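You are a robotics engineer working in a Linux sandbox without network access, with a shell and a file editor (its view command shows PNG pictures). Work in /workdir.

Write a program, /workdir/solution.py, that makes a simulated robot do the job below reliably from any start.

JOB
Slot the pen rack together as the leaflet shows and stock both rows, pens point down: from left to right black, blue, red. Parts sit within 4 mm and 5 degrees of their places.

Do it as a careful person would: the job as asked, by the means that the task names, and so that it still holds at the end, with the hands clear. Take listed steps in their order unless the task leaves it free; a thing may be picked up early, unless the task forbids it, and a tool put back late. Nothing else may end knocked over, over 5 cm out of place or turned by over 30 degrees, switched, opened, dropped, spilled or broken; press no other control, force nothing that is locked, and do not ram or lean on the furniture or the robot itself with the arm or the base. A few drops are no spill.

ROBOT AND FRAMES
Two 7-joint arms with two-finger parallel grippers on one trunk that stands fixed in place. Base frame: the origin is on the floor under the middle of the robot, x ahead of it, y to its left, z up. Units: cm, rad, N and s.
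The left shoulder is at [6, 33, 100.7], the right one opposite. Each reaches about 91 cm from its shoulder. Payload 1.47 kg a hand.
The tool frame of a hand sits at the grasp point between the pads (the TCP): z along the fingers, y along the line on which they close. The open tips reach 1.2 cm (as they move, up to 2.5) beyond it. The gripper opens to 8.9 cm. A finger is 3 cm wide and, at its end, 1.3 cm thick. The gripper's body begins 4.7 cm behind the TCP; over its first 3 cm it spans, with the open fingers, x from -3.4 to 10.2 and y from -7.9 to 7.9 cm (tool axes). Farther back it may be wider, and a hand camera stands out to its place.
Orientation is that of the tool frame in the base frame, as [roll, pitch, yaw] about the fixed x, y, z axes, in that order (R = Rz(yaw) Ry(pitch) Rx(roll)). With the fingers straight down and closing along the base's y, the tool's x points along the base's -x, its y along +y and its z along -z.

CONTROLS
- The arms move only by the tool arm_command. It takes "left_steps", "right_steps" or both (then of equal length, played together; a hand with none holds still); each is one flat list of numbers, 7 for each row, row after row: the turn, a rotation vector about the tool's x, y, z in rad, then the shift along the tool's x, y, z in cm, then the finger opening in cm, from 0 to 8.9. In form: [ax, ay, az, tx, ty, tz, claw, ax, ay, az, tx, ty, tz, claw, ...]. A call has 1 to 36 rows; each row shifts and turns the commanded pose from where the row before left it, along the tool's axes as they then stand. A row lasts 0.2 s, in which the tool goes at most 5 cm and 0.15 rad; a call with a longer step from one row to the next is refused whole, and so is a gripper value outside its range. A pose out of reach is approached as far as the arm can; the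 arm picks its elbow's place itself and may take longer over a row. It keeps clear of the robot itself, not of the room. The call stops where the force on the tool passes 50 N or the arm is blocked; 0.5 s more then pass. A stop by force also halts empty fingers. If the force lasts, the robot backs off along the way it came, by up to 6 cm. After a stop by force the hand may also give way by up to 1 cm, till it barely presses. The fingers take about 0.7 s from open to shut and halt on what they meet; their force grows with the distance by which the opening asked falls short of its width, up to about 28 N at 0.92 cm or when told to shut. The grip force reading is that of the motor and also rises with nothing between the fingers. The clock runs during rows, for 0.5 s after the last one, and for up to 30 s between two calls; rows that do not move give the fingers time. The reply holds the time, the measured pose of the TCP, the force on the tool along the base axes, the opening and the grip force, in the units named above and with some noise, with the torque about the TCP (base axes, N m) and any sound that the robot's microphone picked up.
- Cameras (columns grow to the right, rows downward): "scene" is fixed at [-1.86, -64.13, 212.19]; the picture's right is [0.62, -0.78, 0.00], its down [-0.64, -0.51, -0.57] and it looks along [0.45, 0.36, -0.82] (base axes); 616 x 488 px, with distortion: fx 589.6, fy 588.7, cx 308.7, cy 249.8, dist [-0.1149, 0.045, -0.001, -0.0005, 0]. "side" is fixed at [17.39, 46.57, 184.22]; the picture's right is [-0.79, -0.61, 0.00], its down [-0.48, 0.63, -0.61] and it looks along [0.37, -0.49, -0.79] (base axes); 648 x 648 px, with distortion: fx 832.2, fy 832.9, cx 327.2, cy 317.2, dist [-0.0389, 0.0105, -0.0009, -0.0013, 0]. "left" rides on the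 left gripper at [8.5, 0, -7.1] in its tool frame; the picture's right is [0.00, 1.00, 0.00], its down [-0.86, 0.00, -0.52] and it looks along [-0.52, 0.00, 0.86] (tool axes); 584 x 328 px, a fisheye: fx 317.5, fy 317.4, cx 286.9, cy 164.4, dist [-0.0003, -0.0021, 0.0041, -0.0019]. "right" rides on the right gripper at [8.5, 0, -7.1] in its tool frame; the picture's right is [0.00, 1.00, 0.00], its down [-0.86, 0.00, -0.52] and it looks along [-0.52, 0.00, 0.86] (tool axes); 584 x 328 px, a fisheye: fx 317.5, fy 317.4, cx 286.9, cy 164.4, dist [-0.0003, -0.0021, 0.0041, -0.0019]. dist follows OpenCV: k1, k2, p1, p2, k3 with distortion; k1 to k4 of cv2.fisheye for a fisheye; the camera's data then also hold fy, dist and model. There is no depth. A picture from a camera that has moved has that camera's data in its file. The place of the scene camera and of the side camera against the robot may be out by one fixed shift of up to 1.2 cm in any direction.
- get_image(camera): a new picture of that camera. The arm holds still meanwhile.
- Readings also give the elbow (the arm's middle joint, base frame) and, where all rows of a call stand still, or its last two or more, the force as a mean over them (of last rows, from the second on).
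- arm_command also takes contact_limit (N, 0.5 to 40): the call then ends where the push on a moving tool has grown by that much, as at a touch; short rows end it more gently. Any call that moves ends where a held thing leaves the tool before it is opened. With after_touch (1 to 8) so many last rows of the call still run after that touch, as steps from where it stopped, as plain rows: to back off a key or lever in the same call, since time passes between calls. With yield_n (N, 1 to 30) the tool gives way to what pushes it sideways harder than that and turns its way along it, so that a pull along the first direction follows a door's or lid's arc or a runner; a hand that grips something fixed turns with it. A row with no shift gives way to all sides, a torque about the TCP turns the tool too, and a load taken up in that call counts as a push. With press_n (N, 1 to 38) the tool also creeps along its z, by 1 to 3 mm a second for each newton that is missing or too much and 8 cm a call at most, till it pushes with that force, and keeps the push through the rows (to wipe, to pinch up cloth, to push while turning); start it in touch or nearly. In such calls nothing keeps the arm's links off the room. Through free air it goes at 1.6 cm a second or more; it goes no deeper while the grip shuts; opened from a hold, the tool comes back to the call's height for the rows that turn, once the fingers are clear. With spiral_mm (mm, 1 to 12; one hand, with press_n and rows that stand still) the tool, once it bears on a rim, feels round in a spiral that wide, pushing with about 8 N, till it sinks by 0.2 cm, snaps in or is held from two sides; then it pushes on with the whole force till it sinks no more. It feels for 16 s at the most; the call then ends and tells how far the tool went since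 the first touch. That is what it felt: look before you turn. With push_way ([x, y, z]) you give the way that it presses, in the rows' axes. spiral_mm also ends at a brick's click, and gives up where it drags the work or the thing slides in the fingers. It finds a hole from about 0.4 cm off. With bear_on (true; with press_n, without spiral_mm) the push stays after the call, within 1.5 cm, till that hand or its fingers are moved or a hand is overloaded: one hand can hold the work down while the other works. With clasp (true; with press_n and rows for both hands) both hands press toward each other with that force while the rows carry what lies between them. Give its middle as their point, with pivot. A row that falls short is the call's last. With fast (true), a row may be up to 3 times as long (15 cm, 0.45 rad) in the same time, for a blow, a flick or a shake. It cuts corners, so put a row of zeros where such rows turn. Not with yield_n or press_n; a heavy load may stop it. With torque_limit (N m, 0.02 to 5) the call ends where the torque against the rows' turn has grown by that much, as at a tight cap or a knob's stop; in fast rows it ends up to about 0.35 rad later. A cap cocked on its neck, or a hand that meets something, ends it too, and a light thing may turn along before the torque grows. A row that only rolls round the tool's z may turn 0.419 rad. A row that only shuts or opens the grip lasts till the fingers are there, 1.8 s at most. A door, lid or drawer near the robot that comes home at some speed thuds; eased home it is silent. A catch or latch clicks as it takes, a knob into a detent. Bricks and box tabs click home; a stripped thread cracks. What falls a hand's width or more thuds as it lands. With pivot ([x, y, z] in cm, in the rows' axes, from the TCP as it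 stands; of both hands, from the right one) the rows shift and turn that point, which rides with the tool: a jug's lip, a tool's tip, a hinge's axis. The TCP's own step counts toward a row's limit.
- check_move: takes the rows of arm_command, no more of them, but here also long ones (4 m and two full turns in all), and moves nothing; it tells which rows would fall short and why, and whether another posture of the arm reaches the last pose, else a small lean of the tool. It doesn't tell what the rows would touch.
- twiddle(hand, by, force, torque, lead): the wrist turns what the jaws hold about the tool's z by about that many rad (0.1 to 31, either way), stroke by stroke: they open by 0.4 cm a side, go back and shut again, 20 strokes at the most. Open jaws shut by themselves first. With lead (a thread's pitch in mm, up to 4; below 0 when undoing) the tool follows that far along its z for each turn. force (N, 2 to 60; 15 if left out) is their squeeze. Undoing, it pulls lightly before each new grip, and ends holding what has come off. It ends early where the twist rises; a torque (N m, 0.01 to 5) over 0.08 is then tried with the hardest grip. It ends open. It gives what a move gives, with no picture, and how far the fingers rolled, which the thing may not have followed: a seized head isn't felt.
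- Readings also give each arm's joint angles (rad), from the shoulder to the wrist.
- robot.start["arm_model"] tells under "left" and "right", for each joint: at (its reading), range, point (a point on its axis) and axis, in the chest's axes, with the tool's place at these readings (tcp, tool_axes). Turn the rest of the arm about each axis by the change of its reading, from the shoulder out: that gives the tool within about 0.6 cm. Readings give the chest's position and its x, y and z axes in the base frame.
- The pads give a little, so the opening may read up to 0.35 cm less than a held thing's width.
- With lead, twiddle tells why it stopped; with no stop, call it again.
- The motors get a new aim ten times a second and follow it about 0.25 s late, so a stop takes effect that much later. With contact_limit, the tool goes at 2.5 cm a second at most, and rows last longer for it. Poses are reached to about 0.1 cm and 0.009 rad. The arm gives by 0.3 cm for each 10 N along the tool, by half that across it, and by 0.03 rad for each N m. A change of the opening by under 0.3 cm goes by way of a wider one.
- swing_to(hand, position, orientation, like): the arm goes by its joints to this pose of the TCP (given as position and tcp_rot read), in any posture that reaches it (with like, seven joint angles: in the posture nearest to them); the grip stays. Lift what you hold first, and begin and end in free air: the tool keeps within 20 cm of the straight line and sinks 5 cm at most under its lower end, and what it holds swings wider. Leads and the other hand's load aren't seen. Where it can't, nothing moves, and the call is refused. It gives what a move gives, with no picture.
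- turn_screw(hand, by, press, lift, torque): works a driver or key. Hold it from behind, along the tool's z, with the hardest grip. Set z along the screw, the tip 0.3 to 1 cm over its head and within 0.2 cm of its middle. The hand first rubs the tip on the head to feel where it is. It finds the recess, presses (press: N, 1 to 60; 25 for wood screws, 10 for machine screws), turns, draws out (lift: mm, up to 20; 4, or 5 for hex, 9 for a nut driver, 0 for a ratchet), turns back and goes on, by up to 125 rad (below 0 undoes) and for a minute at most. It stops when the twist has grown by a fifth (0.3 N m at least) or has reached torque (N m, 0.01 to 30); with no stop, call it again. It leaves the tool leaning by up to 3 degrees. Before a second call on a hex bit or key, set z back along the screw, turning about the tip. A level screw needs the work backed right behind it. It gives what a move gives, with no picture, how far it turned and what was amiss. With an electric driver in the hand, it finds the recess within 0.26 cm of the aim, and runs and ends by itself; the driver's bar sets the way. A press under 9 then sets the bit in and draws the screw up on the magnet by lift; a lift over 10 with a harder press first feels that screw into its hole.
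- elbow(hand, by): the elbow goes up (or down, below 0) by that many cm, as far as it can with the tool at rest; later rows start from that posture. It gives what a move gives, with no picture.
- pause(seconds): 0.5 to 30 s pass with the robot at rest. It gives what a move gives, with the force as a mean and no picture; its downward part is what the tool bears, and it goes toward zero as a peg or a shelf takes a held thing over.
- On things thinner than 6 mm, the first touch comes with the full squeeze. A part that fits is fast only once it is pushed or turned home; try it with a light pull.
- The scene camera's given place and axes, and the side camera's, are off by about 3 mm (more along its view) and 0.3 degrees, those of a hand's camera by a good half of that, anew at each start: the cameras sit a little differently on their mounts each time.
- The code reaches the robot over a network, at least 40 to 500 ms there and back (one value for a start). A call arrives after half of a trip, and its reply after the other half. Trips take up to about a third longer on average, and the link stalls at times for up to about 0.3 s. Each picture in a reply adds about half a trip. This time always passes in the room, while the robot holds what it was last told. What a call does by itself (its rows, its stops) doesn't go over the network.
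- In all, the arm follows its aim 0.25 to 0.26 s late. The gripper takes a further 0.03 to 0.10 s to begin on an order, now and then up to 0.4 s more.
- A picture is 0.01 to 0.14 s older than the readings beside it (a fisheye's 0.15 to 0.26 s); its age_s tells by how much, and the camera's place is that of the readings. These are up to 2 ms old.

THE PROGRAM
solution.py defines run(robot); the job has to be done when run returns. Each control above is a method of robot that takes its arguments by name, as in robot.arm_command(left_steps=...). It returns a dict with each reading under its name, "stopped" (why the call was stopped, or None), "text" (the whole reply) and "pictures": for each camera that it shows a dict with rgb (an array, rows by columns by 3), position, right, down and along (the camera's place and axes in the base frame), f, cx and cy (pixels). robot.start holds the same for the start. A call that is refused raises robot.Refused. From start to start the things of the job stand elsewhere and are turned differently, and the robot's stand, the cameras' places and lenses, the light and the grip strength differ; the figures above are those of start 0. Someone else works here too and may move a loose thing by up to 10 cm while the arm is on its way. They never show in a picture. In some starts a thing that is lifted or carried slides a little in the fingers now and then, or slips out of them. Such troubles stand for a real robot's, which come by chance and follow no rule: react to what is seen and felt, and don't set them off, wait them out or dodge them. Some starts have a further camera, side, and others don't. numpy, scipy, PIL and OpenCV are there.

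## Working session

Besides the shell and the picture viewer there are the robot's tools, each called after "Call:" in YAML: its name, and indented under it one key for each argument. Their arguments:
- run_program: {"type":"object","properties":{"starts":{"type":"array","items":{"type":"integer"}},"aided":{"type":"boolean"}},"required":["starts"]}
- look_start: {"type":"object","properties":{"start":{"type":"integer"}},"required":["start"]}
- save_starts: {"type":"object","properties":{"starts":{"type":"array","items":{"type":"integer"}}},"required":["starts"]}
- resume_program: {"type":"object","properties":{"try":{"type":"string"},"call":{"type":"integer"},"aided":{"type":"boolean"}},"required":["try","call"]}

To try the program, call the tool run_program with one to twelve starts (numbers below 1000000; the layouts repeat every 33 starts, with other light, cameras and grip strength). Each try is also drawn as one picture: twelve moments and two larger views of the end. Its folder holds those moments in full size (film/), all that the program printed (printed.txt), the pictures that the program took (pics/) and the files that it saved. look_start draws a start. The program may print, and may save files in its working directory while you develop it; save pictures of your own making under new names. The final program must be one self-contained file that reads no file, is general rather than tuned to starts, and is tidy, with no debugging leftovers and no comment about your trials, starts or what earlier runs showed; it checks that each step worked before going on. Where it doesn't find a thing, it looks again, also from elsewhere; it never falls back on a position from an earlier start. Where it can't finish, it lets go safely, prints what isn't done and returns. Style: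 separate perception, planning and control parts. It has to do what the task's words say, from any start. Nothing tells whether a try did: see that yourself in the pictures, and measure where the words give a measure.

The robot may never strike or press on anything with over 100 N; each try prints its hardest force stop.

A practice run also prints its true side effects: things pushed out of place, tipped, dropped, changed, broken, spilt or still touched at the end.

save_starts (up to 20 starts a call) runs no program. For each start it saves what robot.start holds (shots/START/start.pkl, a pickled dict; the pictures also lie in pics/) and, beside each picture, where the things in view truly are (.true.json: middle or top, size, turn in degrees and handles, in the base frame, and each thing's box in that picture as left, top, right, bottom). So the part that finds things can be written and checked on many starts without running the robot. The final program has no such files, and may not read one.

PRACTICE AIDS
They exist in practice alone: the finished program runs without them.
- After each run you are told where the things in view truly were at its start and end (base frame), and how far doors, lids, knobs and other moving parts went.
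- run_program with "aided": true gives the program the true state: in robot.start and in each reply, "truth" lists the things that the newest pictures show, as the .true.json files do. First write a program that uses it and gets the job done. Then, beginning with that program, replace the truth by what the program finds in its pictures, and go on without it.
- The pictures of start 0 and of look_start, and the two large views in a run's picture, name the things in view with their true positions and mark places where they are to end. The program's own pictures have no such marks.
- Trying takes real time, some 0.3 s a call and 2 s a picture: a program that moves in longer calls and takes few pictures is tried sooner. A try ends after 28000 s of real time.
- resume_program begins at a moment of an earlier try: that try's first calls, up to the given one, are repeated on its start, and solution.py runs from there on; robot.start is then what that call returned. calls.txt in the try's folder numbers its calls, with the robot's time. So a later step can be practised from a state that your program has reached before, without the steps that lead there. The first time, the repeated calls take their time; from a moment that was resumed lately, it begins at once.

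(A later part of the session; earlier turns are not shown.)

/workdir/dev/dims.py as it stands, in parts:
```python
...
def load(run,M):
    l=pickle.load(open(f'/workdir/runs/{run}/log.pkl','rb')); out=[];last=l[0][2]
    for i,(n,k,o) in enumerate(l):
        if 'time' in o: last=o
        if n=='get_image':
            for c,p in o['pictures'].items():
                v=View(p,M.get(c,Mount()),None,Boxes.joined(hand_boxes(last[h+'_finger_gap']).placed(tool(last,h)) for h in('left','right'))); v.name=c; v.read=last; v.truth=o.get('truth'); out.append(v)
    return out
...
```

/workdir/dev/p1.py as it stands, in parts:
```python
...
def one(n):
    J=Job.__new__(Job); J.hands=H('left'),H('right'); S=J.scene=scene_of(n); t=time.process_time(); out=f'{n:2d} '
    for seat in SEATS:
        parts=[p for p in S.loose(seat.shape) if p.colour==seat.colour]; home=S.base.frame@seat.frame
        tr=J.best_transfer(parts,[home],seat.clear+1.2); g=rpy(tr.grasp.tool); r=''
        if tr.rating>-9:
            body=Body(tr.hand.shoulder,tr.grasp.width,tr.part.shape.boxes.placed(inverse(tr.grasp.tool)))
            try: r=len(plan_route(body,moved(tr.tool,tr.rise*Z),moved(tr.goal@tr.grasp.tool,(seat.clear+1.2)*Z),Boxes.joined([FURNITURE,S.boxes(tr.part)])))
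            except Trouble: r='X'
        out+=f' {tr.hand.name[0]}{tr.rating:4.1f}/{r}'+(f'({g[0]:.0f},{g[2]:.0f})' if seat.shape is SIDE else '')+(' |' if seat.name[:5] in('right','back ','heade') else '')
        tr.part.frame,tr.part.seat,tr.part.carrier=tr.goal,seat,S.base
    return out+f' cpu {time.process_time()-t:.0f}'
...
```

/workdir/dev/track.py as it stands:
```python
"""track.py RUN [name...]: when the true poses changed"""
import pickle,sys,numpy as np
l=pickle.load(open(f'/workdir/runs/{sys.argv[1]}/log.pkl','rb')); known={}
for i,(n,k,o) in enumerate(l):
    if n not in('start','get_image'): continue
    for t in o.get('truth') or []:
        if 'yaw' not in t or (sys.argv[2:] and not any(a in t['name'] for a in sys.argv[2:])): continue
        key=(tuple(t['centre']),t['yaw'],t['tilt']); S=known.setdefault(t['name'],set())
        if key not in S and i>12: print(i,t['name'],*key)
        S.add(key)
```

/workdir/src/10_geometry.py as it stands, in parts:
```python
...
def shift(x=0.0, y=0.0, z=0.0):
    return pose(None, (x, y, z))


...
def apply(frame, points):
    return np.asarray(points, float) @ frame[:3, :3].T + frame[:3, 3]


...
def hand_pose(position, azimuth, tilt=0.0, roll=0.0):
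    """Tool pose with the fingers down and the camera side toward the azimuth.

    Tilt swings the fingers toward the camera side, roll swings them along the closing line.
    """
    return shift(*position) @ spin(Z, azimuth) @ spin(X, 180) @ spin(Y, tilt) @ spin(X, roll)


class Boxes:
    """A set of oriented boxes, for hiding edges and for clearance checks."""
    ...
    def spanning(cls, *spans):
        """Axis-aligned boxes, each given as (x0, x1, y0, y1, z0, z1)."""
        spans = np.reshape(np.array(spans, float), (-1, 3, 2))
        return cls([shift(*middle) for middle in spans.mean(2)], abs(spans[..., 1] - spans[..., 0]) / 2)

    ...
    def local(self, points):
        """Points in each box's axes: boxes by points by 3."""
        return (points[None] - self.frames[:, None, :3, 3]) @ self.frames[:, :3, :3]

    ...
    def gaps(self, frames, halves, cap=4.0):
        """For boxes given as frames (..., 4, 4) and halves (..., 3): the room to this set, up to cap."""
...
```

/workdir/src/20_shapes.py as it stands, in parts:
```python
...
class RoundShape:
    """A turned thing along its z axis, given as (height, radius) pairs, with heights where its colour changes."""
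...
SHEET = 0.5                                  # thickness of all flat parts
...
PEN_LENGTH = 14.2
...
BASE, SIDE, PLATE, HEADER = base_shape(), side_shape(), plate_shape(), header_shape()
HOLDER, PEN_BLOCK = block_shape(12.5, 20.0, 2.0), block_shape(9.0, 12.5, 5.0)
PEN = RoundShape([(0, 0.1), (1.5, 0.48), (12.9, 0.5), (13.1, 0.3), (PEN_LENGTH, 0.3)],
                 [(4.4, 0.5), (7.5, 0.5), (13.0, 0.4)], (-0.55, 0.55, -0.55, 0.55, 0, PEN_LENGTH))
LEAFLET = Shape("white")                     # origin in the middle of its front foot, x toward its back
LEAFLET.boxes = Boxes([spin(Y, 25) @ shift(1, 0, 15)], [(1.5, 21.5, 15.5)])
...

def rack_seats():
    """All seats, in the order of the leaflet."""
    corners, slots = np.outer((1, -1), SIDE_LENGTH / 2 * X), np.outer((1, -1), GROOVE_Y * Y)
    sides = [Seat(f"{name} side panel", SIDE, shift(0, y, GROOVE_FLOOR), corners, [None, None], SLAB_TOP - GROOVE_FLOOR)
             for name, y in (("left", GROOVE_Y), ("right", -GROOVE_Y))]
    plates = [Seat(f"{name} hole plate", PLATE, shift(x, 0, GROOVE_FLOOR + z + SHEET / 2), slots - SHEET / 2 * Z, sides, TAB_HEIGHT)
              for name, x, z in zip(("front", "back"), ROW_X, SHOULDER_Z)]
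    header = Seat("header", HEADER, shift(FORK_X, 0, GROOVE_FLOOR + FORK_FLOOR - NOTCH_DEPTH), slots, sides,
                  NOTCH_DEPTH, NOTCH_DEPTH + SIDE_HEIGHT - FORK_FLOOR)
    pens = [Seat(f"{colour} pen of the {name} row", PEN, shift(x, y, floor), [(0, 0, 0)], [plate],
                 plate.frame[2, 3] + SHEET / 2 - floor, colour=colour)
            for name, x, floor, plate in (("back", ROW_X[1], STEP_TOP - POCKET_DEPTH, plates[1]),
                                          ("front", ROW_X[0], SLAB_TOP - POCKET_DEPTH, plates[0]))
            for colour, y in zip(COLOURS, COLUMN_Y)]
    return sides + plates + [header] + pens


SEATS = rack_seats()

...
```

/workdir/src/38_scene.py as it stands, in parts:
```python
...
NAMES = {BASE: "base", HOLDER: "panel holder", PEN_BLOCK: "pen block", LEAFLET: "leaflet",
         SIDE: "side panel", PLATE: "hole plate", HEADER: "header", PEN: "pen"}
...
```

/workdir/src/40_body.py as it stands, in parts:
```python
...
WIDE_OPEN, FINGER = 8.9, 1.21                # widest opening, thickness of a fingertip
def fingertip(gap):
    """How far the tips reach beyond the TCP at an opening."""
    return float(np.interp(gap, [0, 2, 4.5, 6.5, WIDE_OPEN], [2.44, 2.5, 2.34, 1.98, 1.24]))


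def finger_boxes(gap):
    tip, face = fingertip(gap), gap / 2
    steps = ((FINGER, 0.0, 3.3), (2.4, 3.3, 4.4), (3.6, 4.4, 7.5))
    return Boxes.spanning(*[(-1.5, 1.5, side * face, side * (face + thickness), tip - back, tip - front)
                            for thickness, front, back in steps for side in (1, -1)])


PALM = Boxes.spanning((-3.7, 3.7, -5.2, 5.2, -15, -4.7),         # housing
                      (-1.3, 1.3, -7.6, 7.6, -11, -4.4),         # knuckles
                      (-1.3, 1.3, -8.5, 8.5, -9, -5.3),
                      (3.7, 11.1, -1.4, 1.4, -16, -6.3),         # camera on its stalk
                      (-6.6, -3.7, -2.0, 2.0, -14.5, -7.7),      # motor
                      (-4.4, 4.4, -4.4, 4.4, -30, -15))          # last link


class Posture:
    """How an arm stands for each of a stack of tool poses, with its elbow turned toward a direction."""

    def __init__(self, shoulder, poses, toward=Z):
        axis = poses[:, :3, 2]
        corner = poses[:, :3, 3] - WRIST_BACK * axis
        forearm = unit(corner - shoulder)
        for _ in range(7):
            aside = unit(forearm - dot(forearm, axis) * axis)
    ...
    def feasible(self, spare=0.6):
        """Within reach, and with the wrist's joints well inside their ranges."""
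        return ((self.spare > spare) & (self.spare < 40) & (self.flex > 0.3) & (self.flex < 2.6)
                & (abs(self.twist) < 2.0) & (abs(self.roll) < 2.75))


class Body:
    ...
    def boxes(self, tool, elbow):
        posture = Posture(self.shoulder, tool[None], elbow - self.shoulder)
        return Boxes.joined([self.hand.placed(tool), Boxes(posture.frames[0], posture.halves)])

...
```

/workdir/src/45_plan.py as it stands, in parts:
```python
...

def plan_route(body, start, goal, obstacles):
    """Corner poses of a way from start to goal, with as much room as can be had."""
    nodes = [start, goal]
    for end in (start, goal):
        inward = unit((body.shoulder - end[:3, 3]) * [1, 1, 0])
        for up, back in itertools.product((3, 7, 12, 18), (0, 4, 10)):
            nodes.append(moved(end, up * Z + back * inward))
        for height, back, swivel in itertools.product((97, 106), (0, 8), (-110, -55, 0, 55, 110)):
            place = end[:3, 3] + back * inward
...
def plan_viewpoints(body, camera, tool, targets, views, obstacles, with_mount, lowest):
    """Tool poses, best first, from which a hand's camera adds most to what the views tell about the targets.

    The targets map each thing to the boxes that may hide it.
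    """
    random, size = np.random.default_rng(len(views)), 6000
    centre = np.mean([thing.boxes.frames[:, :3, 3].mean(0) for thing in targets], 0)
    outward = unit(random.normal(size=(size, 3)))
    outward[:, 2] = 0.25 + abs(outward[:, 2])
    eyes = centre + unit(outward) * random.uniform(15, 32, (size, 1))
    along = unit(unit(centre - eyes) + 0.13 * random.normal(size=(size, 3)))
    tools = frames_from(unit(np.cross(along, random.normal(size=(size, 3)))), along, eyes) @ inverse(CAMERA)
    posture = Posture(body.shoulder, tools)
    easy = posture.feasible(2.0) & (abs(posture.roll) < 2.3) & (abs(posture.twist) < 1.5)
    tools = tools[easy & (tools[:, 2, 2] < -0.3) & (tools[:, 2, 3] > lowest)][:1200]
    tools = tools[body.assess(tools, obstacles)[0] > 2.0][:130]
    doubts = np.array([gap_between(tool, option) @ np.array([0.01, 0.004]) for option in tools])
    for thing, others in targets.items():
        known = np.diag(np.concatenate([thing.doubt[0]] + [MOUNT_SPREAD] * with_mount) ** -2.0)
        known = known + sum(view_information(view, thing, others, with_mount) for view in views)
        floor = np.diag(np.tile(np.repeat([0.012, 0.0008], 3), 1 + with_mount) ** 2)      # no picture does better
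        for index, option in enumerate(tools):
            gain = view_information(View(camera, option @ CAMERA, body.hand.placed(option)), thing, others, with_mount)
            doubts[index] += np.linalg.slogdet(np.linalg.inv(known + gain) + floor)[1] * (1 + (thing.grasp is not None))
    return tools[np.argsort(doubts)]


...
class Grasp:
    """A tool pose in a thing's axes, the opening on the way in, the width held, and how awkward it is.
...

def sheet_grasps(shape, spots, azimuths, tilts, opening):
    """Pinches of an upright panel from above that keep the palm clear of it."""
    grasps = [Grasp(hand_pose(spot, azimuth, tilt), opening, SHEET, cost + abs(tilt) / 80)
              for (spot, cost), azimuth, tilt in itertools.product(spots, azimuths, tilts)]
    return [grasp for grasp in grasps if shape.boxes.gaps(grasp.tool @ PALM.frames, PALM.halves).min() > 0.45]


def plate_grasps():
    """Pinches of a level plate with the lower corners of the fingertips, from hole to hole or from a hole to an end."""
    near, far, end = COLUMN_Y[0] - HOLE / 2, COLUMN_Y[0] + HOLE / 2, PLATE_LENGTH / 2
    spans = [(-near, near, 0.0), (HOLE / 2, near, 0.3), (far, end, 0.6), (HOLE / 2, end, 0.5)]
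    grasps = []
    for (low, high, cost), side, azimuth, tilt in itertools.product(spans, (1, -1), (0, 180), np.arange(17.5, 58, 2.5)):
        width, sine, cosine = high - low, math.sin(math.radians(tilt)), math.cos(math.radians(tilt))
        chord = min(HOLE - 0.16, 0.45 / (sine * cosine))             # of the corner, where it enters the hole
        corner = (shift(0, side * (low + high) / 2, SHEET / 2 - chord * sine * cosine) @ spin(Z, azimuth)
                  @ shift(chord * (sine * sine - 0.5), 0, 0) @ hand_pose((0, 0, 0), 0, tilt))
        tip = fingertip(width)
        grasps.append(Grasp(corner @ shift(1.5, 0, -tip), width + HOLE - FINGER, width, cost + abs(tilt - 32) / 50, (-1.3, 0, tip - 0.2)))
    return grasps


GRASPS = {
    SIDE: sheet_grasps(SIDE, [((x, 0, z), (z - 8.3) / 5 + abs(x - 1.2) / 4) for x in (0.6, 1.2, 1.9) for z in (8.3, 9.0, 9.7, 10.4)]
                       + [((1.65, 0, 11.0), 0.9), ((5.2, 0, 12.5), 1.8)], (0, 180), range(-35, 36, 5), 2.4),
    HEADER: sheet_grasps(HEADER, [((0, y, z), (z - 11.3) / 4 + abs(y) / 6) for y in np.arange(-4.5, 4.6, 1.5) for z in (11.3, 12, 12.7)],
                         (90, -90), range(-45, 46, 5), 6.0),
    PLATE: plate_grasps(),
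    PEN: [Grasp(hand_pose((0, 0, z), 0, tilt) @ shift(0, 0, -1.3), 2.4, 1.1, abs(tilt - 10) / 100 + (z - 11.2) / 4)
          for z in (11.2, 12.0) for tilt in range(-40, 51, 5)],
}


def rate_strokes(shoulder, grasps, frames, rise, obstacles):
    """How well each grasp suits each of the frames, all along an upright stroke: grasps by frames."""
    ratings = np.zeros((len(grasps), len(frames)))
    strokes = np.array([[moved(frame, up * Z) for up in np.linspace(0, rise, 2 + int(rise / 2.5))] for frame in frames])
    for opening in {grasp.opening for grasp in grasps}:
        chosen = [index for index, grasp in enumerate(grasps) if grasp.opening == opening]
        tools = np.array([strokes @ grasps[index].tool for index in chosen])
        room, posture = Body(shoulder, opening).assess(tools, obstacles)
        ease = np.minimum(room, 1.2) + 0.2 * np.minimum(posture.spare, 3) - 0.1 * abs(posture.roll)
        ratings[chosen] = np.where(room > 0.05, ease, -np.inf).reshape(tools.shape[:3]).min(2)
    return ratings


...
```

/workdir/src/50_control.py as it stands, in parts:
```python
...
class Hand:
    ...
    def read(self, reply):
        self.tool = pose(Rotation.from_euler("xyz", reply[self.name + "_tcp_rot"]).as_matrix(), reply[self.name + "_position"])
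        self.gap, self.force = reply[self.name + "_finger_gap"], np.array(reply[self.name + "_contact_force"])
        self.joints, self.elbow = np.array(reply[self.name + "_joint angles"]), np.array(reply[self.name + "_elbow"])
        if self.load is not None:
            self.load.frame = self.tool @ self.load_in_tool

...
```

```bash
cd /workdir && grep -E "PROFILE|DOWN" runs/018_start5/notes.txt | awk '{printf "%s %s %s %s %s %s | ", $3=="DOWN"?"D":"", $4,$5,$6,$7,$8; if(NR%4==0) print ""}'; echo; grep -v TOUCH runs/018_start5/notes.txt | grep -v PROFILE | cut -c1-200| tail -5; sed -n 5,8p runs/018_start5/notes.txt | cut -c1-300
```

```text
 2.4 1.64 50.07 True 2.36 |  2.4 0.9 49.96 True 2.36 |  2.4 0.02 49.76 True 2.36 |  2.4 -0.5 49.72 True 2.36 | 
 2.4 -1.02 49.7 True 2.36 |  2.4 -1.48 49.67 True 2.36 | D 2.4 -2 [ 48.16 -26. |  2.4 -2.03 47.29 True 2.36 | 
 2.4 -2.55 47.27 True 2.36 |  2.4 -3.04 47.25 True 2.36 |  2.4 -3.55 47.29 True 2.36 |  2.4 -4.03 47.28 True 2.36 | 
 2.4 -4.99 47.27 True 2.36 |  2.4 -6.03 47.33 True 2.36 |  2.4 -6.99 47.39 True 2.36 |  0.5 1.56 50.98 True 0.53 | 
 0.5 0.77 50.83 True 0.59 |  0.5 -0.14 50.68 True 0.59 |  0.5 -0.64 50.64 True 0.59 |  0.5 -1.12 50.58 True 0.59 | 
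D 0.5 -1.5 [ 49.14 -25.97 |  0.5 -1.53 48.28 True 0.59 |  0.5 -1.96 48.18 True 0.59 |  0.5 -2.42 48.13 True 0.59 | 
 0.5 -3.0 48.07 True 0.59 |  0.5 -3.45 48.02 True 0.59 |  0.5 -4.0 47.94 True 0.59 |  0.5 -5.01 47.5 True 0.59 | 
 0.5 -5.99 47.5 True 0.59 |  0.5 -6.91 47.47 True 0.59 |  6.0 1.58 48.29 True 5.96 |  6.0 0.78 48.25 True 5.96 | 
 6.0 -0.08 47.97 True 5.96 |  6.0 -0.49 47.96 True 5.96 |  6.0 -1.1 47.9 True 5.96 |  6.0 -1.51 47.88 True 5.96 | 
 6.0 -2.03 47.84 True 5.96 |  6.0 -2.51 47.55 True 5.96 | D 6.0 -3 [ 46.06 -25.97 |  6.0 -2.98 45.77 True 5.96 | 
 6.0 -3.48 45.63 True 5.96 |  6.0 -3.98 45.67 True 5.96 |  6.0 -4.93 45.63 True 5.96 |  6.0 -5.9 45.65 True 5.96 | 
 6.0 -7.02 45.93 True 5.96 |  8.9 0.63 46.8 True 8.88 |  8.9 -0.01 46.8 True 8.84 |  8.9 -1.02 46.52 True 8.9 | 
 8.9 -1.94 46.48 True 8.9 |  8.9 -3.02 46.4 True 8.9 |  8.9 -3.96 45.53 True 8.9 |  8.9 -4.9 44.56 True 8.9 | 
 8.9 -5.99 44.58 True 8.9 | 
[165 343s] r arm_c {'contact_limit': 3.0} [ 44.1  -25.96  69.07] F [0.5 0.  0. ] gap 8.9 
[166 345s] r arm_c {'contact_limit': 2.0} [ 44.56 -25.98  69.1 ] F [-0.3 -0.3  0. ] gap 8.9 stopped in row 6 (right hand): the force on the tool changed by as much as was asked; the commanded pose now
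[168 348s] r arm_c {'contact_limit': 3.0} [ 43.1  -26.    68.08] F [-0.6  0.  -0.1] gap 8.9 
[169 351s] r arm_c {'contact_limit': 2.0} [ 44.58 -25.98  68.01] F [ 0.2 -0.2  0.6] gap 8.9 stopped in row 12 (right hand): the force on the tool changed by as much as was asked; the commanded pose no
[170 353s] cpu 2
[13 39s] r arm_c {'contact_limit': 2.0} [ 49.96 -26.02  74.9 ] F [-0.7 -1.   0.7] gap 2.36 stopped in row 12 (right hand): the force on the tool changed by as much as was asked; the commanded pose now lies on the row's line, as far along as the tool got
[13 39s] PROFILE 2.4 0.9 49.96 True 2.36 [-179.97    0.11   89.9 ]
[15 42s] r arm_c {'contact_limit': 3.0} [ 48.45 -26.04  74.1 ] F [ 0.5 -0.3  1. ] gap 2.36 
[16 45s] r arm_c {'contact_limit': 2.0} [ 49.76 -25.99  74.02] F [-0.7  0.8 -0.4] gap 2.36 stopped in row 11 (right hand): the force on the tool changed by as much as was asked; the commanded pose now lies on the row's line, as far along as the tool got
```

```bash
cd /workdir && sed -n '46,236p' runs/017_start13/notes.txt | grep -vE "trim|travel|arm_c|measure base|swung" | cut -c1-175 | sed -e 's/  */ /g' | awk 'BEGIN{ORS="\n"}{print}' | head -120; grep DOWN runs/018_start5/notes.txt; python3 dev/track.py 017_start13 header | tail -5
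```

```text
[55 107s] later [76.04 -6.9 75.47 0.01 -0.05 2.28] 1.14
[55 107s] later [82.25 -6.66 75.47 -0.01 0.03 2.31] 1.48
[55 107s] pick side panel left 1.31 [ 1.2 0. 8.3 180. 0. 0. ] 0.5
[60 115s] measure side panel [56.52 24.17 74.58 0.2 0.14 75.69] d [ 0.02 0.01 -0.01 0.31 0.06 0.08] [94] [155] 0.59
[63 119s] measure side panel [56.52 24.17 74.53 0. 0.09 75.59] d [ 0. 0.01 -0.05 -0.2 -0.05 -0.1 ] [92 94] [154 105] 0.7
[65 123s] at [ 0.05 -0.03 0.01 -0.21 0.26 0.3 ]
[66 124s] gripped 0.5 [-0.4 0.9 0.3] [ 0.05 -0.04 0.01 -0.21 0.26 0.3 ]
[68 126s] measure side panel [56.49 24. 78.25 -0.31 0.54 75.43] d [ 0. -0.02 -0.14 -0.1 -0.45 -0.15] [61] [79] 0.73
[74 137s] measure side panel [61.03 3.81 77. 0.03 -0.89 -0.42] d [-0.03 0.02 -0.03 0.16 0.51 0.23] [74 89] [ 79 118] 0.81
[78 143s] peck 0 0 depth 0.08 [[ 0.07 -0.06 -0.08]
 [ 0.07 -0.11 -0.06]] [ 0.4 0.2 -1. ]
[80 143s] measure side panel [61.05 3.57 75.89 0.05 0.31 0.22] d [-0. -0.03 0.07 -0.1 -0.12 -0.07] [69 76] [78 93] 0.82
[82 148s] peck 1 0 depth 0.37 [[ 0.02 -0.02 -0.37]
 [ 0.02 0.01 -0.32]] [-1.7 0.4 0.5]
[84 151s] home 3.0 [ 0.04 -0. 0. -0.11 0.19 -0.12] [ 0. -0.2 -0.9]
[89 156s] measure side panel [61.04 3.6 74.64 -0.07 0.25 -0.2 ] d [ 0.02 -0.03 0.02 0.04 -0.01 0.01] [92 91] [114 107] 0.81
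[89 156s] SEATED left side panel [ 0.06 -0.04 0.02] [-0.07 0.18 -0.11]
[89 156s] pick side panel left 0.14 [ 1.2 0. 10.4 180. -5. 0. ] 0.5
[94 163s] measure side panel [ 60.85 23.01 74.57 -0.05 0.18 -104.56] d [ 0. -0.05 -0.03 -0.21 0.03 -0.32] [93] [139] 0.65
[97 168s] measure side panel [ 60.87 23.01 74.63 -0.16 0.03 -104.43] d [-0. 0.03 0.05 -0.11 -0.15 0.13] [92 93] [138 97] 0.77
[99 172s] at [ 0.09 -0.12 -0.41 0.04 0.13 0.32]
[100 173s] gripped 0.53 [0.1 0. 0.6] [ 0.08 -0.11 -0.4 0.04 0.13 0.32]
[102 175s] measure side panel [ 60.79 23.06 78.01 -0.55 0.31 -104.42] d [-0.04 0.02 0.03 -0.36 -0.28 0.09] [87] [93] 0.89
[108 188s] measure side panel [61.21 -9.69 77.25 -0.09 0.26 0.33] d [ 0.18 -0.02 -0.09 0.2 -0.24 -0.43] [77 84] [ 85 133] 0.72
[112 196s] peck 0 0 depth 0.54 [[-0.03 -0.05 -0.54]
 [-0.03 -0.04 -0.55]] [ 0.2 -0.2 -0.1]
[114 199s] home 3.0 [-0.03 0.01 0.13 -0.52 0.03 0.09] [ 0.1 -0.5 1.3]
[119 204s] measure side panel [60.99 -9.57 74.54 -0.13 0.44 0.01] d [ 0.05 0.02 -0.19 0.3 0.41 0.01] [53 70] [ 79 127] 0.58
[119 204s] SEATED right side panel [ 0.03 0.02 -0.06] [-0.22 0.45 0.1 ]
[119 204s] pick hole plate right 1.48 [ 0.04 0. 2.37 180. -27.5 0. ] 5.74
[124 213s] measure hole plate [82.31 -6.73 75.51 0.02 -0.02 2.17] d [ 0.06 -0.08 0.04 0.03 -0.05 -0.14] [194] [194] 0.97
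[127 216s] measure hole plate [82.29 -6.75 75.6 0.01 -0.01 2.16] d [-0.02 -0.01 0.08 -0.01 0.02 -0.01] [193 105] [194 111] 0.96
[131 222s] at [-0.11 0. 0.06 -0.05 -0.23 -0.33]
[132 223s] gripped 5.77 [-0.1 0.1 0.3] [-0.08 0.05 0.05 0.24 0.11 0.13]
[134 225s] measure hole plate [82.19 -6.73 78.07 0.13 0.04 2. ] d [-0.05 0.01 0.07 -0.27 -0.05 0.06] [91] [97] 0.89
[140 235s] measure side panel [61.01 3.59 74.57 0.15 0.11 -0.27] d [-0.03 0.04 -0.03 0.26 0. 0.08] [73 57] [83 99] 0.7
[140 235s] measure side panel [60.9 -9.67 74.58 -0.09 0.1 -0.27] d [-0.06 -0.06 0.06 0.17 -0.28 -0.13] [73 98] [ 88 116] 0.82
[140 235s] measure hole plate [56.86 -2.93 82.11 -0.13 -0.61 0.12] d [-0.04 -0.01 0. -0.22 0.49 -0.03] [ 79 116] [101 136] 0.81
[144 242s] peck 0 0 depth 0.4 [[ 0.04 -0.08 -0.4 ]
 [ 0.09 -0.04 0.42]] [0.1 0.3 0.7]
[146 242s] measure side panel [61.02 3.59 74.56 0.22 0.05 -0.16] d [ 0. -0. -0.02 0.03 -0.03 0.08] [65 49] [75 84] 0.7
[146 242s] measure side panel [60.91 -9.7 74.6 -0.29 -0.02 -0.14] d [ 0. -0.02 0.02 -0.24 -0.09 0.1 ] [65 95] [ 84 112] 0.8
[146 242s] measure hole plate [57.07 -3.06 81.2 -3.8 0.01 -0.14] d [-0.01 -0.01 0.01 -0.1 0.13 -0.21] [80 88] [ 99 119] 0.75
[148 245s] peck 0 1 depth 0.42 [[-0.03 -0.05 -0.41]
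 [-0.03 -0.04 -0.42]] [-0.5 0.2 0.9]
[150 248s] home 3.0 [ 0.04 0.03 0.08 -0.27 0.04 0.15] [-0.4 0.8 1.5]
[155 253s] measure hole plate [57.07 -3.04 80.25 -0.15 0.23 -0.03] d [ 0.01 -0.07 -0.05 0.12 0.22 0.07] [ 99 110] [155 113] 0.77
[155 253s] SEATED front hole plate [ 0.05 -0.05 0.03] [-0.15 0.26 0.23]
[155 253s] pick hole plate right 1.17 [ 0.06 1.8 2.69 180. -20. 0. ] 2.14
[160 259s] measure hole plate [76.04 -6.91 75.51 0.01 -0. 2.19] d [-0. -0. 0.04 -0. 0.05 -0.09] [194] [194] 0.97
[163 262s] measure hole plate [76.05 -6.97 75.54 -0.04 -0.01 2.22] d [ 0. -0.06 0.03 -0.05 -0.01 0.02] [188 83] [194 115] 0.86
[167 268s] at [ 0.05 0. -0.16 0.03 -0.02 -0.06]
[168 269s] gripped 2.14 [ 0.3 0.2 -0.1] [ 0.07 0. -0.18 0.03 -0.02 -0.06]
[170 271s] measure hole plate [75.95 -7.09 77.9 0.07 -0.05 2.16] d [-0.06 0.04 0.04 0.05 0.04 0.15] [100] [108] 0.88
[176 279s] measure side panel [61.02 3.59 74.56 0.26 0.02 0.45] d [ 0. -0.02 0.01 -0.01 -0.05 0.53] [66 80] [ 70 117] 0.76
[176 279s] measure side panel [60.98 -9.62 74.56 0.42 0.04 -0.16] d [ 0.05 0.05 -0.02 0.66 0.04 -0.1 ] [72 50] [79 68] 0.8
[176 279s] measure hole plate [62.5 -3.01 86. -0.3 -0.68 -0.17] d [-0.03 -0.03 0.03 -0.26 0.63 -0.2 ] [ 84 119] [110 153] 0.76
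[180 285s] peck 0 0 depth 0.02 [[ 0.1 -0.05 -0.02]
 [ 0.16 0.01 0.76]] [-0.4 0. -0.9]
[182 285s] measure side panel [61. 3.55 74.56 -0.06 -0.04 0.33] d [-0.01 -0.06 0. -0.29 -0.12 -0.05] [56 70] [ 66 102] 0.73
[182 285s] measure side panel [60.95 -9.62 74.57 0.41 0.06 -0.07] d [-0. -0.01 0. 0.02 -0.03 0.15] [55 46] [64 60] 0.78
[182 285s] measure hole plate [62.8 -3.08 84.97 -3.33 0.31 -0.19] d [ 0.02 0. 0.01 -0.04 -0.23 0.25] [81 76] [103 109] 0.72
[184 291s] peck 1 0 depth 0.58 [[ 0.06 0.04 -0.58]
 [ 0.02 0.11 0.26]] [-1.1 -0.1 -0.6]
[186 291s] measure side panel [61.02 3.57 74.58 -0.08 -0.04 0.23] d [ 0.01 0.01 0.01 -0.03 0.01 -0.09] [61 69] [ 72 104] 0.72
[186 291s] measure side panel [60.98 -9.6 74.57 0.37 0.02 0.05] d [ 0.02 0.01 -0. -0.06 -0.04 0.13] [55 44] [64 59] 0.77
[186 291s] measure hole plate [62.69 -2.96 84.44 -3.63 -0.44 -0.2 ] d [ 0.02 -0.01 0.01 0.05 0.06 -0.09] [75 77] [103 104] 0.72
[188 295s] peck 0 1 depth 0.51 [[-0.09 0.03 -0.58]
 [-0.08 0.06 -0.51]] [-0.1 0.1 -0.3]
[190 298s] home 3.0 [ 0.05 0.06 0.04 -0.16 0.2 0.04] [ 0.2 -0.1 -0.6]
[195 302s] measure hole plate [62.61 -2.96 83.64 -0.06 -0.24 -0.14] d [-0.04 -0.01 -0.03 0.08 -0.43 0.01] [85 84] [134 114] 0.67
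[195 302s] SEATED back hole plate [0. 0.04 0.01] [-0.08 -0.23 0.05]
[195 302s] pick header left 1.36 [ 0. 0. 11.3 180. -20. -90. ] 0.5
[200 312s] measure header [ 65.14 21.91 74.62 0.03 7.08 -14.41] d [-0.16 0.03 -0.02 -0.05 4.03 -0.04] [102] [124] 0.79
[203 316s] measure header [ 65.16 21.92 74.58 0.03 6.9 -14.39] d [ 0.03 0.01 -0.03 -0.01 -0.18 0.02] [103 86] [124 95] 0.84
[205 320s] at [-0.08 -0.37 -0.32 -0.15 0.11 -0.16]
[206 321s] gripped 0.5 [-2. 0.7 -0.1] [-0.1 -0.33 -0.28 0. -0.23 -0.26]
[208 323s] measure header [ 65.72 22.27 77.6 2.33 -0.1 -14.34] d [ 0.04 -0.03 -0.12 -0.13 -2.38 0.1 ] [30] [30] 0.86
[214 337s] measure side panel [60.98 3.67 74.63 0.79 -0.09 -0.14] d [-0.02 0.11 0.04 0.84 0.06 -0.6 ] [28 37] [33 67] 0.62
[214 337s] measure side panel [61.01 -9.55 74.58 0.36 -0.02 -0.11] d [-0. 0.06 -0. -0.04 0.08 -0.39] [21 51] [31 84] 0.6
[214 337s] measure header [66.24 -3.43 88.18 -2.3 -0.27 -0.35] d [0. 0.01 0.08 0.15 2.33 0.06] [29 49] [ 30 100] 0.58
[219 351s] peck 0 0 depth 0.34 [[ 0.08 0.2 -0.34]
 [ 0.04 0.15 0.51]] [-1. -0.2 -1.3]
[221 351s] measure side panel [60.99 3.72 74.62 0.47 -0.09 -0.09] d [ 0.01 0.03 -0.02 -0.28 0. 0.15] [18 41] [21 66] 0.64
[221 351s] measure side panel [61.04 -9.51 74.57 0.06 0.01 -0.09] d [ 0.04 0.02 -0.02 -0.25 0.04 0.13] [22 39] [30 69] 0.59
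[221 351s] measure header [66.02 -2.92 84.99 -3.13 0.1 0.19] d [ 0.1 0.02 -0.02 -0.19 -0.26 -0.22] [30 37] [30 86] 0.55
[223 356s] peck 0 1 depth 0.63 [[-0.11 0.22 -0.6 ]
 [-0.05 0.16 -0.63]] [ 0.3 0.5 -0.7]
[225 360s] home 3.0 [ 0.04 0.18 0.06 0.06 -0.36 0.15] [ 0.4 0.8 -0.2]
[230 365s] measure header [65.98 -3.01 83. 0.18 0.08 0.04] d [-0.05 -0.21 0.1 0.11 0.55 0. ] [62 35] [64 66] 0.72
[230 365s] SEATED header [-0.01 -0.03 0.16] [0.17 0.2 0.15]
[230 365s] pick pen right 1.46 [ -0.44 0. 12.42 180. -20. 0. ] 1.1
[27 65s] DOWN 2.4 -2 [ 48.16 -26.    72.44]
[70 152s] DOWN 0.5 -1.5 [ 49.14 -25.97  72.79]
[125 261s] DOWN 6.0 -3 [ 46.06 -25.97  71.19]
211 header panel (66.2, -3.2, 94.3) -90.0 2
214 header panel (66.2, -3.2, 94.4) -90.0 2
220 header panel (66.0, -2.5, 91.1) -90.0 3
229 header panel (66.0, -3.0, 89.0) -90.0 0
255 header panel (66.0, -3.2, 89.1) -90.0 0
```

```bash
cd /workdir && cp -r src /tmp/src_bak_2 && cat > /tmp/ed.py <<'EOF'
def sub(f,a,b,n=1):
    f='/workdir/src/'+f; s=open(f).read(); assert s.count(a)>=1,(f,a); open(f,'w').write(s.replace(a,b) if n==0 else s.replace(a,b,n))
def between(f,a,b,new):
    f='/workdir/src/'+f; s=open(f).read(); i=s.index(a); j=s.index(b,i) if b else len(s); open(f,'w').write(s[:i]+new+s[j:])
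EOF
python3 - <<'EOF'
exec(open('/tmp/ed.py').read())
# ---- shapes
between('20_shapes.py','PEN = RoundShape','LEAFLET = Shape','''PEN = RoundShape([(0, 0.1), (1.55, 0.45), (2.0, 0.5), (12.9, 0.51), (13.05, 0.3), (PEN_LENGTH, 0.3)],
                 [(1.55, 0.45), (5.05, 0.5), (7.82, 0.5), (13.05, 0.3)],
                 (-0.55, 0.55, -0.55, 0.55, 0, 13.05), (-0.3, 0.3, -0.3, 0.3, 13.05, PEN_LENGTH))
''')
sub('20_shapes.py','''def rack_seats():
    """All seats, in the order of the leaflet."""''','''def rack_steps():
    """The seats, step by step as in the leaflet."""''')
sub('20_shapes.py','''    return sides + plates + [header] + pens


SEATS = rack_seats()''','''    return [sides, plates, [header], pens[:3], pens[3:]]


STEPS = rack_steps()
SEATS = [seat for step in STEPS for seat in step]''')
# ---- body
between('40_body.py','def finger_boxes','class Posture','''def finger_boxes(gap):
    """Both fingers: tip, shank and knuckle."""
    tip, face = fingertip(gap), gap / 2
    knuckle = np.interp(gap, [0.5, 2.4, 6.0, WIDE_OPEN], [-1.1, -1.4, -2.2, -3.4])
    steps = ((FINGER, tip - 1.0, tip), (1.6, knuckle, tip - 1.0), (min(4.1, 8.0 - face), -11.0, knuckle))
    return Boxes.spanning(*[(-1.5, 1.5, side * face, side * (face + thickness), back, front)
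                            for thickness, back, front in steps for side in (1, -1)])


PALM = Boxes.spanning((-3.7, 3.7, -5.2, 5.2, -15, -4.7),         # housing
                      (3.7, 11.1, -1.4, 1.4, -16, -6.3),         # camera on its stalk
                      (-6.6, -3.7, -2.0, 2.0, -14.5, -7.7),      # motor
                      (-4.4, 4.4, -4.4, 4.4, -30, -15))          # last link


''')
sub('40_body.py','(self.flex > 0.3)','(self.flex > 0.4)')
# ---- plan
between('45_plan.py','def sheet_grasps','def plate_grasps','''def sheet_grasps(shape, middle, spots, azimuths, tilts, opening):
    """Pinches of an upright panel from above with the palm clear of it; broad ones over its middle are best."""
    pad = np.array(list(itertools.product(np.arange(-1.4, 1.5, 0.2), [0], np.arange(-0.6, 2.3, 0.2))))
    grasps = []
    for spot, azimuth, tilt in itertools.product(spots, azimuths, tilts):
        tool = hand_pose(spot, azimuth, tilt)
        touching = pad[(abs(shape.boxes.local(apply(tool, pad))) <= shape.boxes.halves[:, None]).all(2).any(0)]
        if len(touching) > 40 and shape.boxes.gaps(tool @ PALM.frames, PALM.halves).min() > 0.45:
            pinch = touching.mean(0)
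            breadth, lever = np.linalg.norm(touching - pinch, axis=1).mean(), np.linalg.norm(apply(tool, pinch)[:2] - middle)
            grasps.append(Grasp(tool, opening, SHEET, abs(tilt) / 80 + lever / 7 + 0.6 * (1 - len(touching) / len(pad))
                                + max(0, 1.1 - breadth), pinch))
    return grasps


''')
between('45_plan.py','GRASPS = {','def rate_strokes','''GRASPS = {
    SIDE: sheet_grasps(SIDE, (0.8, 0), [(x, 0, z) for x in (0.4, 1.2, 2.2, 3.2, 4.2) for z in (8.3, 9.3, 10.3, 11.6, 12.1, 12.6)],
                       (0, 180), range(-35, 36, 5), 2.4),
    HEADER: sheet_grasps(HEADER, (0, 0), [(0, y, z) for y in np.arange(-4.5, 4.6, 1.5) for z in (11.3, 12, 12.7)],
                         (90, -90), range(-45, 46, 5), 6.0),
    PLATE: plate_grasps(),
    PEN: [Grasp(hand_pose((0, 0, z), 0, tilt) @ shift(0, 0, -1.3), 2.1, 1.1, abs(tilt - 10) / 100 + (z - 11.2) / 4)
          for z in (11.2, 12.0, 12.5) for tilt in range(-40, 51, 5)],
}


''')
sub('45_plan.py','''0.2 * np.minimum(posture.spare, 3) - 0.1 * abs(posture.roll)''','''0.2 * np.minimum(posture.spare, 3) - 0.1 * abs(posture.roll) - np.maximum(0.7 - posture.flex, 0)''')
sub('45_plan.py','''    random, size = np.random.default_rng(len(views)), 6000
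    centre''','''    centre, size''')
sub('45_plan.py','for thing in targets], 0)','for thing in targets], 0), 6000')
sub('45_plan.py','random.normal','RANDOM.normal',0); sub('45_plan.py','random.uniform','RANDOM.uniform',0)
sub('45_plan.py','''def plan_route(''','''RANDOM = np.random.default_rng(0)


def plan_route(''')
EOF
sed -i 's/for seat in SEATS:/for seat in [SEATS[1],SEATS[0]]+SEATS[2:]:/' dev/p1.py
export OMP_NUM_THREADS=1; time python3 -c "
exec(open('/workdir/dev/load.py').read()); print({NAMES[k]:len(v) for k,v in GRASPS.items()})"; time python3 dev/p1.py
```

```text
{'side panel': 482, 'header': 670, 'hole plate': 272, 'pen': 57}
 0  l 0.6/3(3,9) | l 0.2/2(4,13) r 0.6/3 r 0.7/3 | r 0.9/2 | r 1.3/3 r 1.1/3 r 1.0/2 r 1.6/2 r 1.3/2 r 1.3/2 cpu 13
 1  l 1.3/3(2,9) | l 0.5/2(3,12) r 1.1/3 r 0.6/4 | l 1.5/2 | r 1.5/3 r 1.1/3 l 1.0/2 l 1.6/2 r 1.2/2 r 1.3/2 cpu 15
 2  l 1.3/3(2,9) | l 0.5/2(3,12) r 1.3/4 l 0.8/3 | l 1.4/2 | r 1.5/3 r 1.1/3 r 1.0/3 r 1.6/3 r 1.3/2 r 1.3/2 cpu 12
 3  l 1.3/4(2,9) | l 0.5/2(3,12) r 1.4/3 r 1.1/3 | l 1.5/2 | r 1.3/3 r 1.1/2 r 1.0/2 r 1.6/2 r 1.3/2 r 1.3/2 cpu 12
 4  l 1.2/3(2,9) | l 0.5/2(3,12) l-inf/ l-inf/ | l 1.2/2 | r 1.4/3 r 1.0/3 l 1.1/2 l 1.6/2 r 1.3/2 r 1.3/2 cpu 9
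 5  l 1.3/3(2,9) | l 0.5/2(3,12) l 0.3/3 l-inf/ | l 1.3/2 | r 1.4/3 l 1.1/3 l 1.0/2 l 1.7/2 r 1.3/3 r 1.3/2 cpu 11
 6  l 1.3/3(2,9) | l 0.4/2(4,13) l-inf/ l-inf/ | l 1.2/2 | r 1.4/3 r 1.1/3 r 1.0/3 r 1.6/3 r 1.0/3 r 1.4/2 cpu 11
 7  l 0.8/3(2,9) | l 0.4/2(3,12) r 1.0/3 l 0.2/4 | l 1.0/2 | r 1.3/3 r 1.2/2 r 1.1/3 r 1.6/3 r 1.0/3 r 1.3/2 cpu 11
 8  l 1.3/3(2,9) | l 0.5/2(3,12) r 1.3/3 r 1.0/3 | l 1.2/2 | r 1.5/3 r 1.1/3 r 1.0/2 r 1.6/2 r 1.3/2 r 1.3/2 cpu 11
 9  l 1.3/3(1,9) | l 0.5/2(3,12) l 1.0/3 l 1.4/3 | l 1.7/2 | r 1.4/2 r 1.1/2 r 1.0/2 r 1.6/2 r 1.3/3 r 1.4/2 cpu 11
10  l 1.1/3(2,9) | l 0.5/2(3,12) l 0.8/3 l-inf/ | l 1.1/2 | r 1.3/2 r 1.2/3 r 1.2/2 r 1.6/3 r 1.3/2 r 1.3/2 cpu 9
11  l 0.3/3(0,10) | l 0.2/2(4,13) r 0.9/3 r 0.4/3 | l 0.7/2 | r 1.3/3 r 1.2/3 r 1.2/2 r 1.6/3 r 1.0/2 r 1.3/2 cpu 11
12  l 1.3/3(1,9) | l 0.5/2(3,12) l 1.2/3 l 1.1/3 | l 1.6/2 | r 1.4/3 r 1.1/3 l 1.1/2 r 1.6/2 r 1.3/2 r 1.3/2 cpu 14
13  l 1.2/3(2,9) | l 0.5/2(3,12) r 1.1/3 r 1.1/3 | l 1.3/2 | r 1.5/3 r 1.1/3 l 1.1/2 r 1.6/2 r 1.0/2 r 1.4/2 cpu 14
14  l 1.3/3(2,9) | l 0.5/2(4,13) l 1.3/3 l 0.6/3 | l 1.5/2 | r 1.3/2 r 1.2/3 r 1.2/2 r 1.6/3 r 1.3/2 r 1.3/2 cpu 12
15  l 1.3/3(2,9) | l 0.5/2(3,12) r 1.3/4 r 1.0/3 | l 1.5/2 | r 1.5/3 r 1.1/3 l 1.0/2 r 1.6/2 r 1.3/2 r 1.3/2 cpu 11
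16  l 0.8/3(0,10) | l 0.5/2(3,12) r 1.1/4 l-inf/ | l 1.1/2 | r 1.5/3 r 1.1/3 r 1.0/2 r 1.6/2 r 1.3/2 r 1.3/2 cpu 10
17  l 1.3/4(1,9) | l 0.5/2(3,12) l 1.0/3 l 0.8/3 | l 1.7/2 | r 1.4/3 l 1.2/3 l 1.1/2 l 1.6/2 r 1.3/2 r 1.3/2 cpu 13
18  l 1.1/3(2,9) | l 0.5/2(3,12) r 0.8/4 r 0.9/3 | l 1.5/2 | r 1.5/3 r 1.1/3 l 1.0/2 l 1.6/2 r 1.0/2 r 1.3/2 cpu 11
19  l 1.2/3(2,9) | l 0.5/1(3,12) r 1.3/3 r 1.3/3 | l 1.3/2 | r 1.4/3 r 1.1/2 r 1.0/2 r 1.6/2 r 1.2/2 r 1.3/2 cpu 11
20  l 1.3/3(1,9) | l 0.5/2(4,13) l 0.9/3 l 1.3/3 | l 1.6/2 | r 1.3/2 r 1.2/3 r 1.2/2 r 1.6/3 r 1.3/3 r 1.3/2 cpu 11
21  l 0.9/3(2,9) | l 0.3/2(3,12) l 0.7/4 l-inf/ | r 1.0/2 | r 1.3/3 r 1.2/2 r 1.2/3 r 1.6/3 r 1.3/2 r 1.3/2 cpu 10
22  l 0.9/3(4,8) | l 0.5/2(3,12) l-inf/ l-inf/ | l 1.2/2 | r 1.4/3 l 1.1/3 l 1.1/2 l 1.7/2 r 1.3/2 r 1.3/2 cpu 10
23  l 1.2/4(2,9) | l 0.5/1(3,12) r 1.3/3 r 0.9/3 | l 1.3/2 | r 1.5/3 r 1.1/2 r 1.0/3 r 1.6/2 r 1.3/3 r 1.3/2 cpu 12
24  l 0.9/3(2,9) | l 0.4/2(3,12) r 0.7/3 r 0.5/3 | l 0.9/2 | r 1.5/3 r 1.1/3 r 1.0/3 r 1.6/3 r 1.3/2 r 1.3/2 cpu 9
25  l 1.3/3(2,9) | l 0.5/2(3,12) r 1.1/3 r 0.7/3 | l 1.5/2 | r 1.3/3 r 1.1/3 l 1.1/2 r 1.6/2 r 1.3/2 r 1.3/2 cpu 10
26  l 0.9/3(2,9) | l 0.4/2(3,12) r 1.1/3 l 0.9/3 | l 1.2/2 | r 1.4/3 r 1.1/3 r 1.0/2 r 1.6/2 l 1.3/2 r 1.3/2 cpu 10
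27  l 1.0/3(2,9) | l 0.5/2(3,12) r 1.3/3 r 1.2/3 | l 1.2/2 | r 1.3/2 r 1.2/3 r 1.2/2 r 1.6/3 r 1.1/2 r 1.3/3 cpu 9
28  l 1.4/3(1,9) | l 0.4/2(4,12) l 0.8/4 r 0.7/3 | l 1.6/2 | r 1.4/3 l 1.2/3 l 1.1/2 r 1.6/2 l 1.3/2 r 1.3/2 cpu 15
29  l 0.9/3(2,9) | l 0.4/2(3,12) l 0.8/3 l-inf/ | l 0.9/2 | r 1.5/3 r 1.1/2 r 0.9/3 r 1.6/2 r 1.3/3 r 1.3/2 cpu 9
30  l 1.3/3(2,9) | l 0.5/2(3,12) l 1.1/3 r 1.1/3 | l 1.5/2 | r 1.4/3 r 1.1/3 l 1.1/2 r 1.6/2 r 1.3/2 r 1.3/2 cpu 13
31  l 1.3/3(2,9) | l 0.5/2(3,12) r 1.2/4 l 0.8/3 | l 1.2/2 | r 1.5/3 r 1.1/2 l 1.1/2 r 1.6/2 r 1.3/2 r 1.3/2 cpu 13
32  l 1.0/3(2,9) | l 0.5/2(3,12) r 1.0/3 r 1.2/3 | l 1.2/2 | r 1.5/3 r 1.1/3 l 1.1/3 r 1.6/2 l 1.3/2 r 1.3/2 cpu 12
real	0m1.825s
user	0m1.519s
sys	0m0.173s

real	3m17.660s
user	5m11.935s
sys	1m5.038s
```

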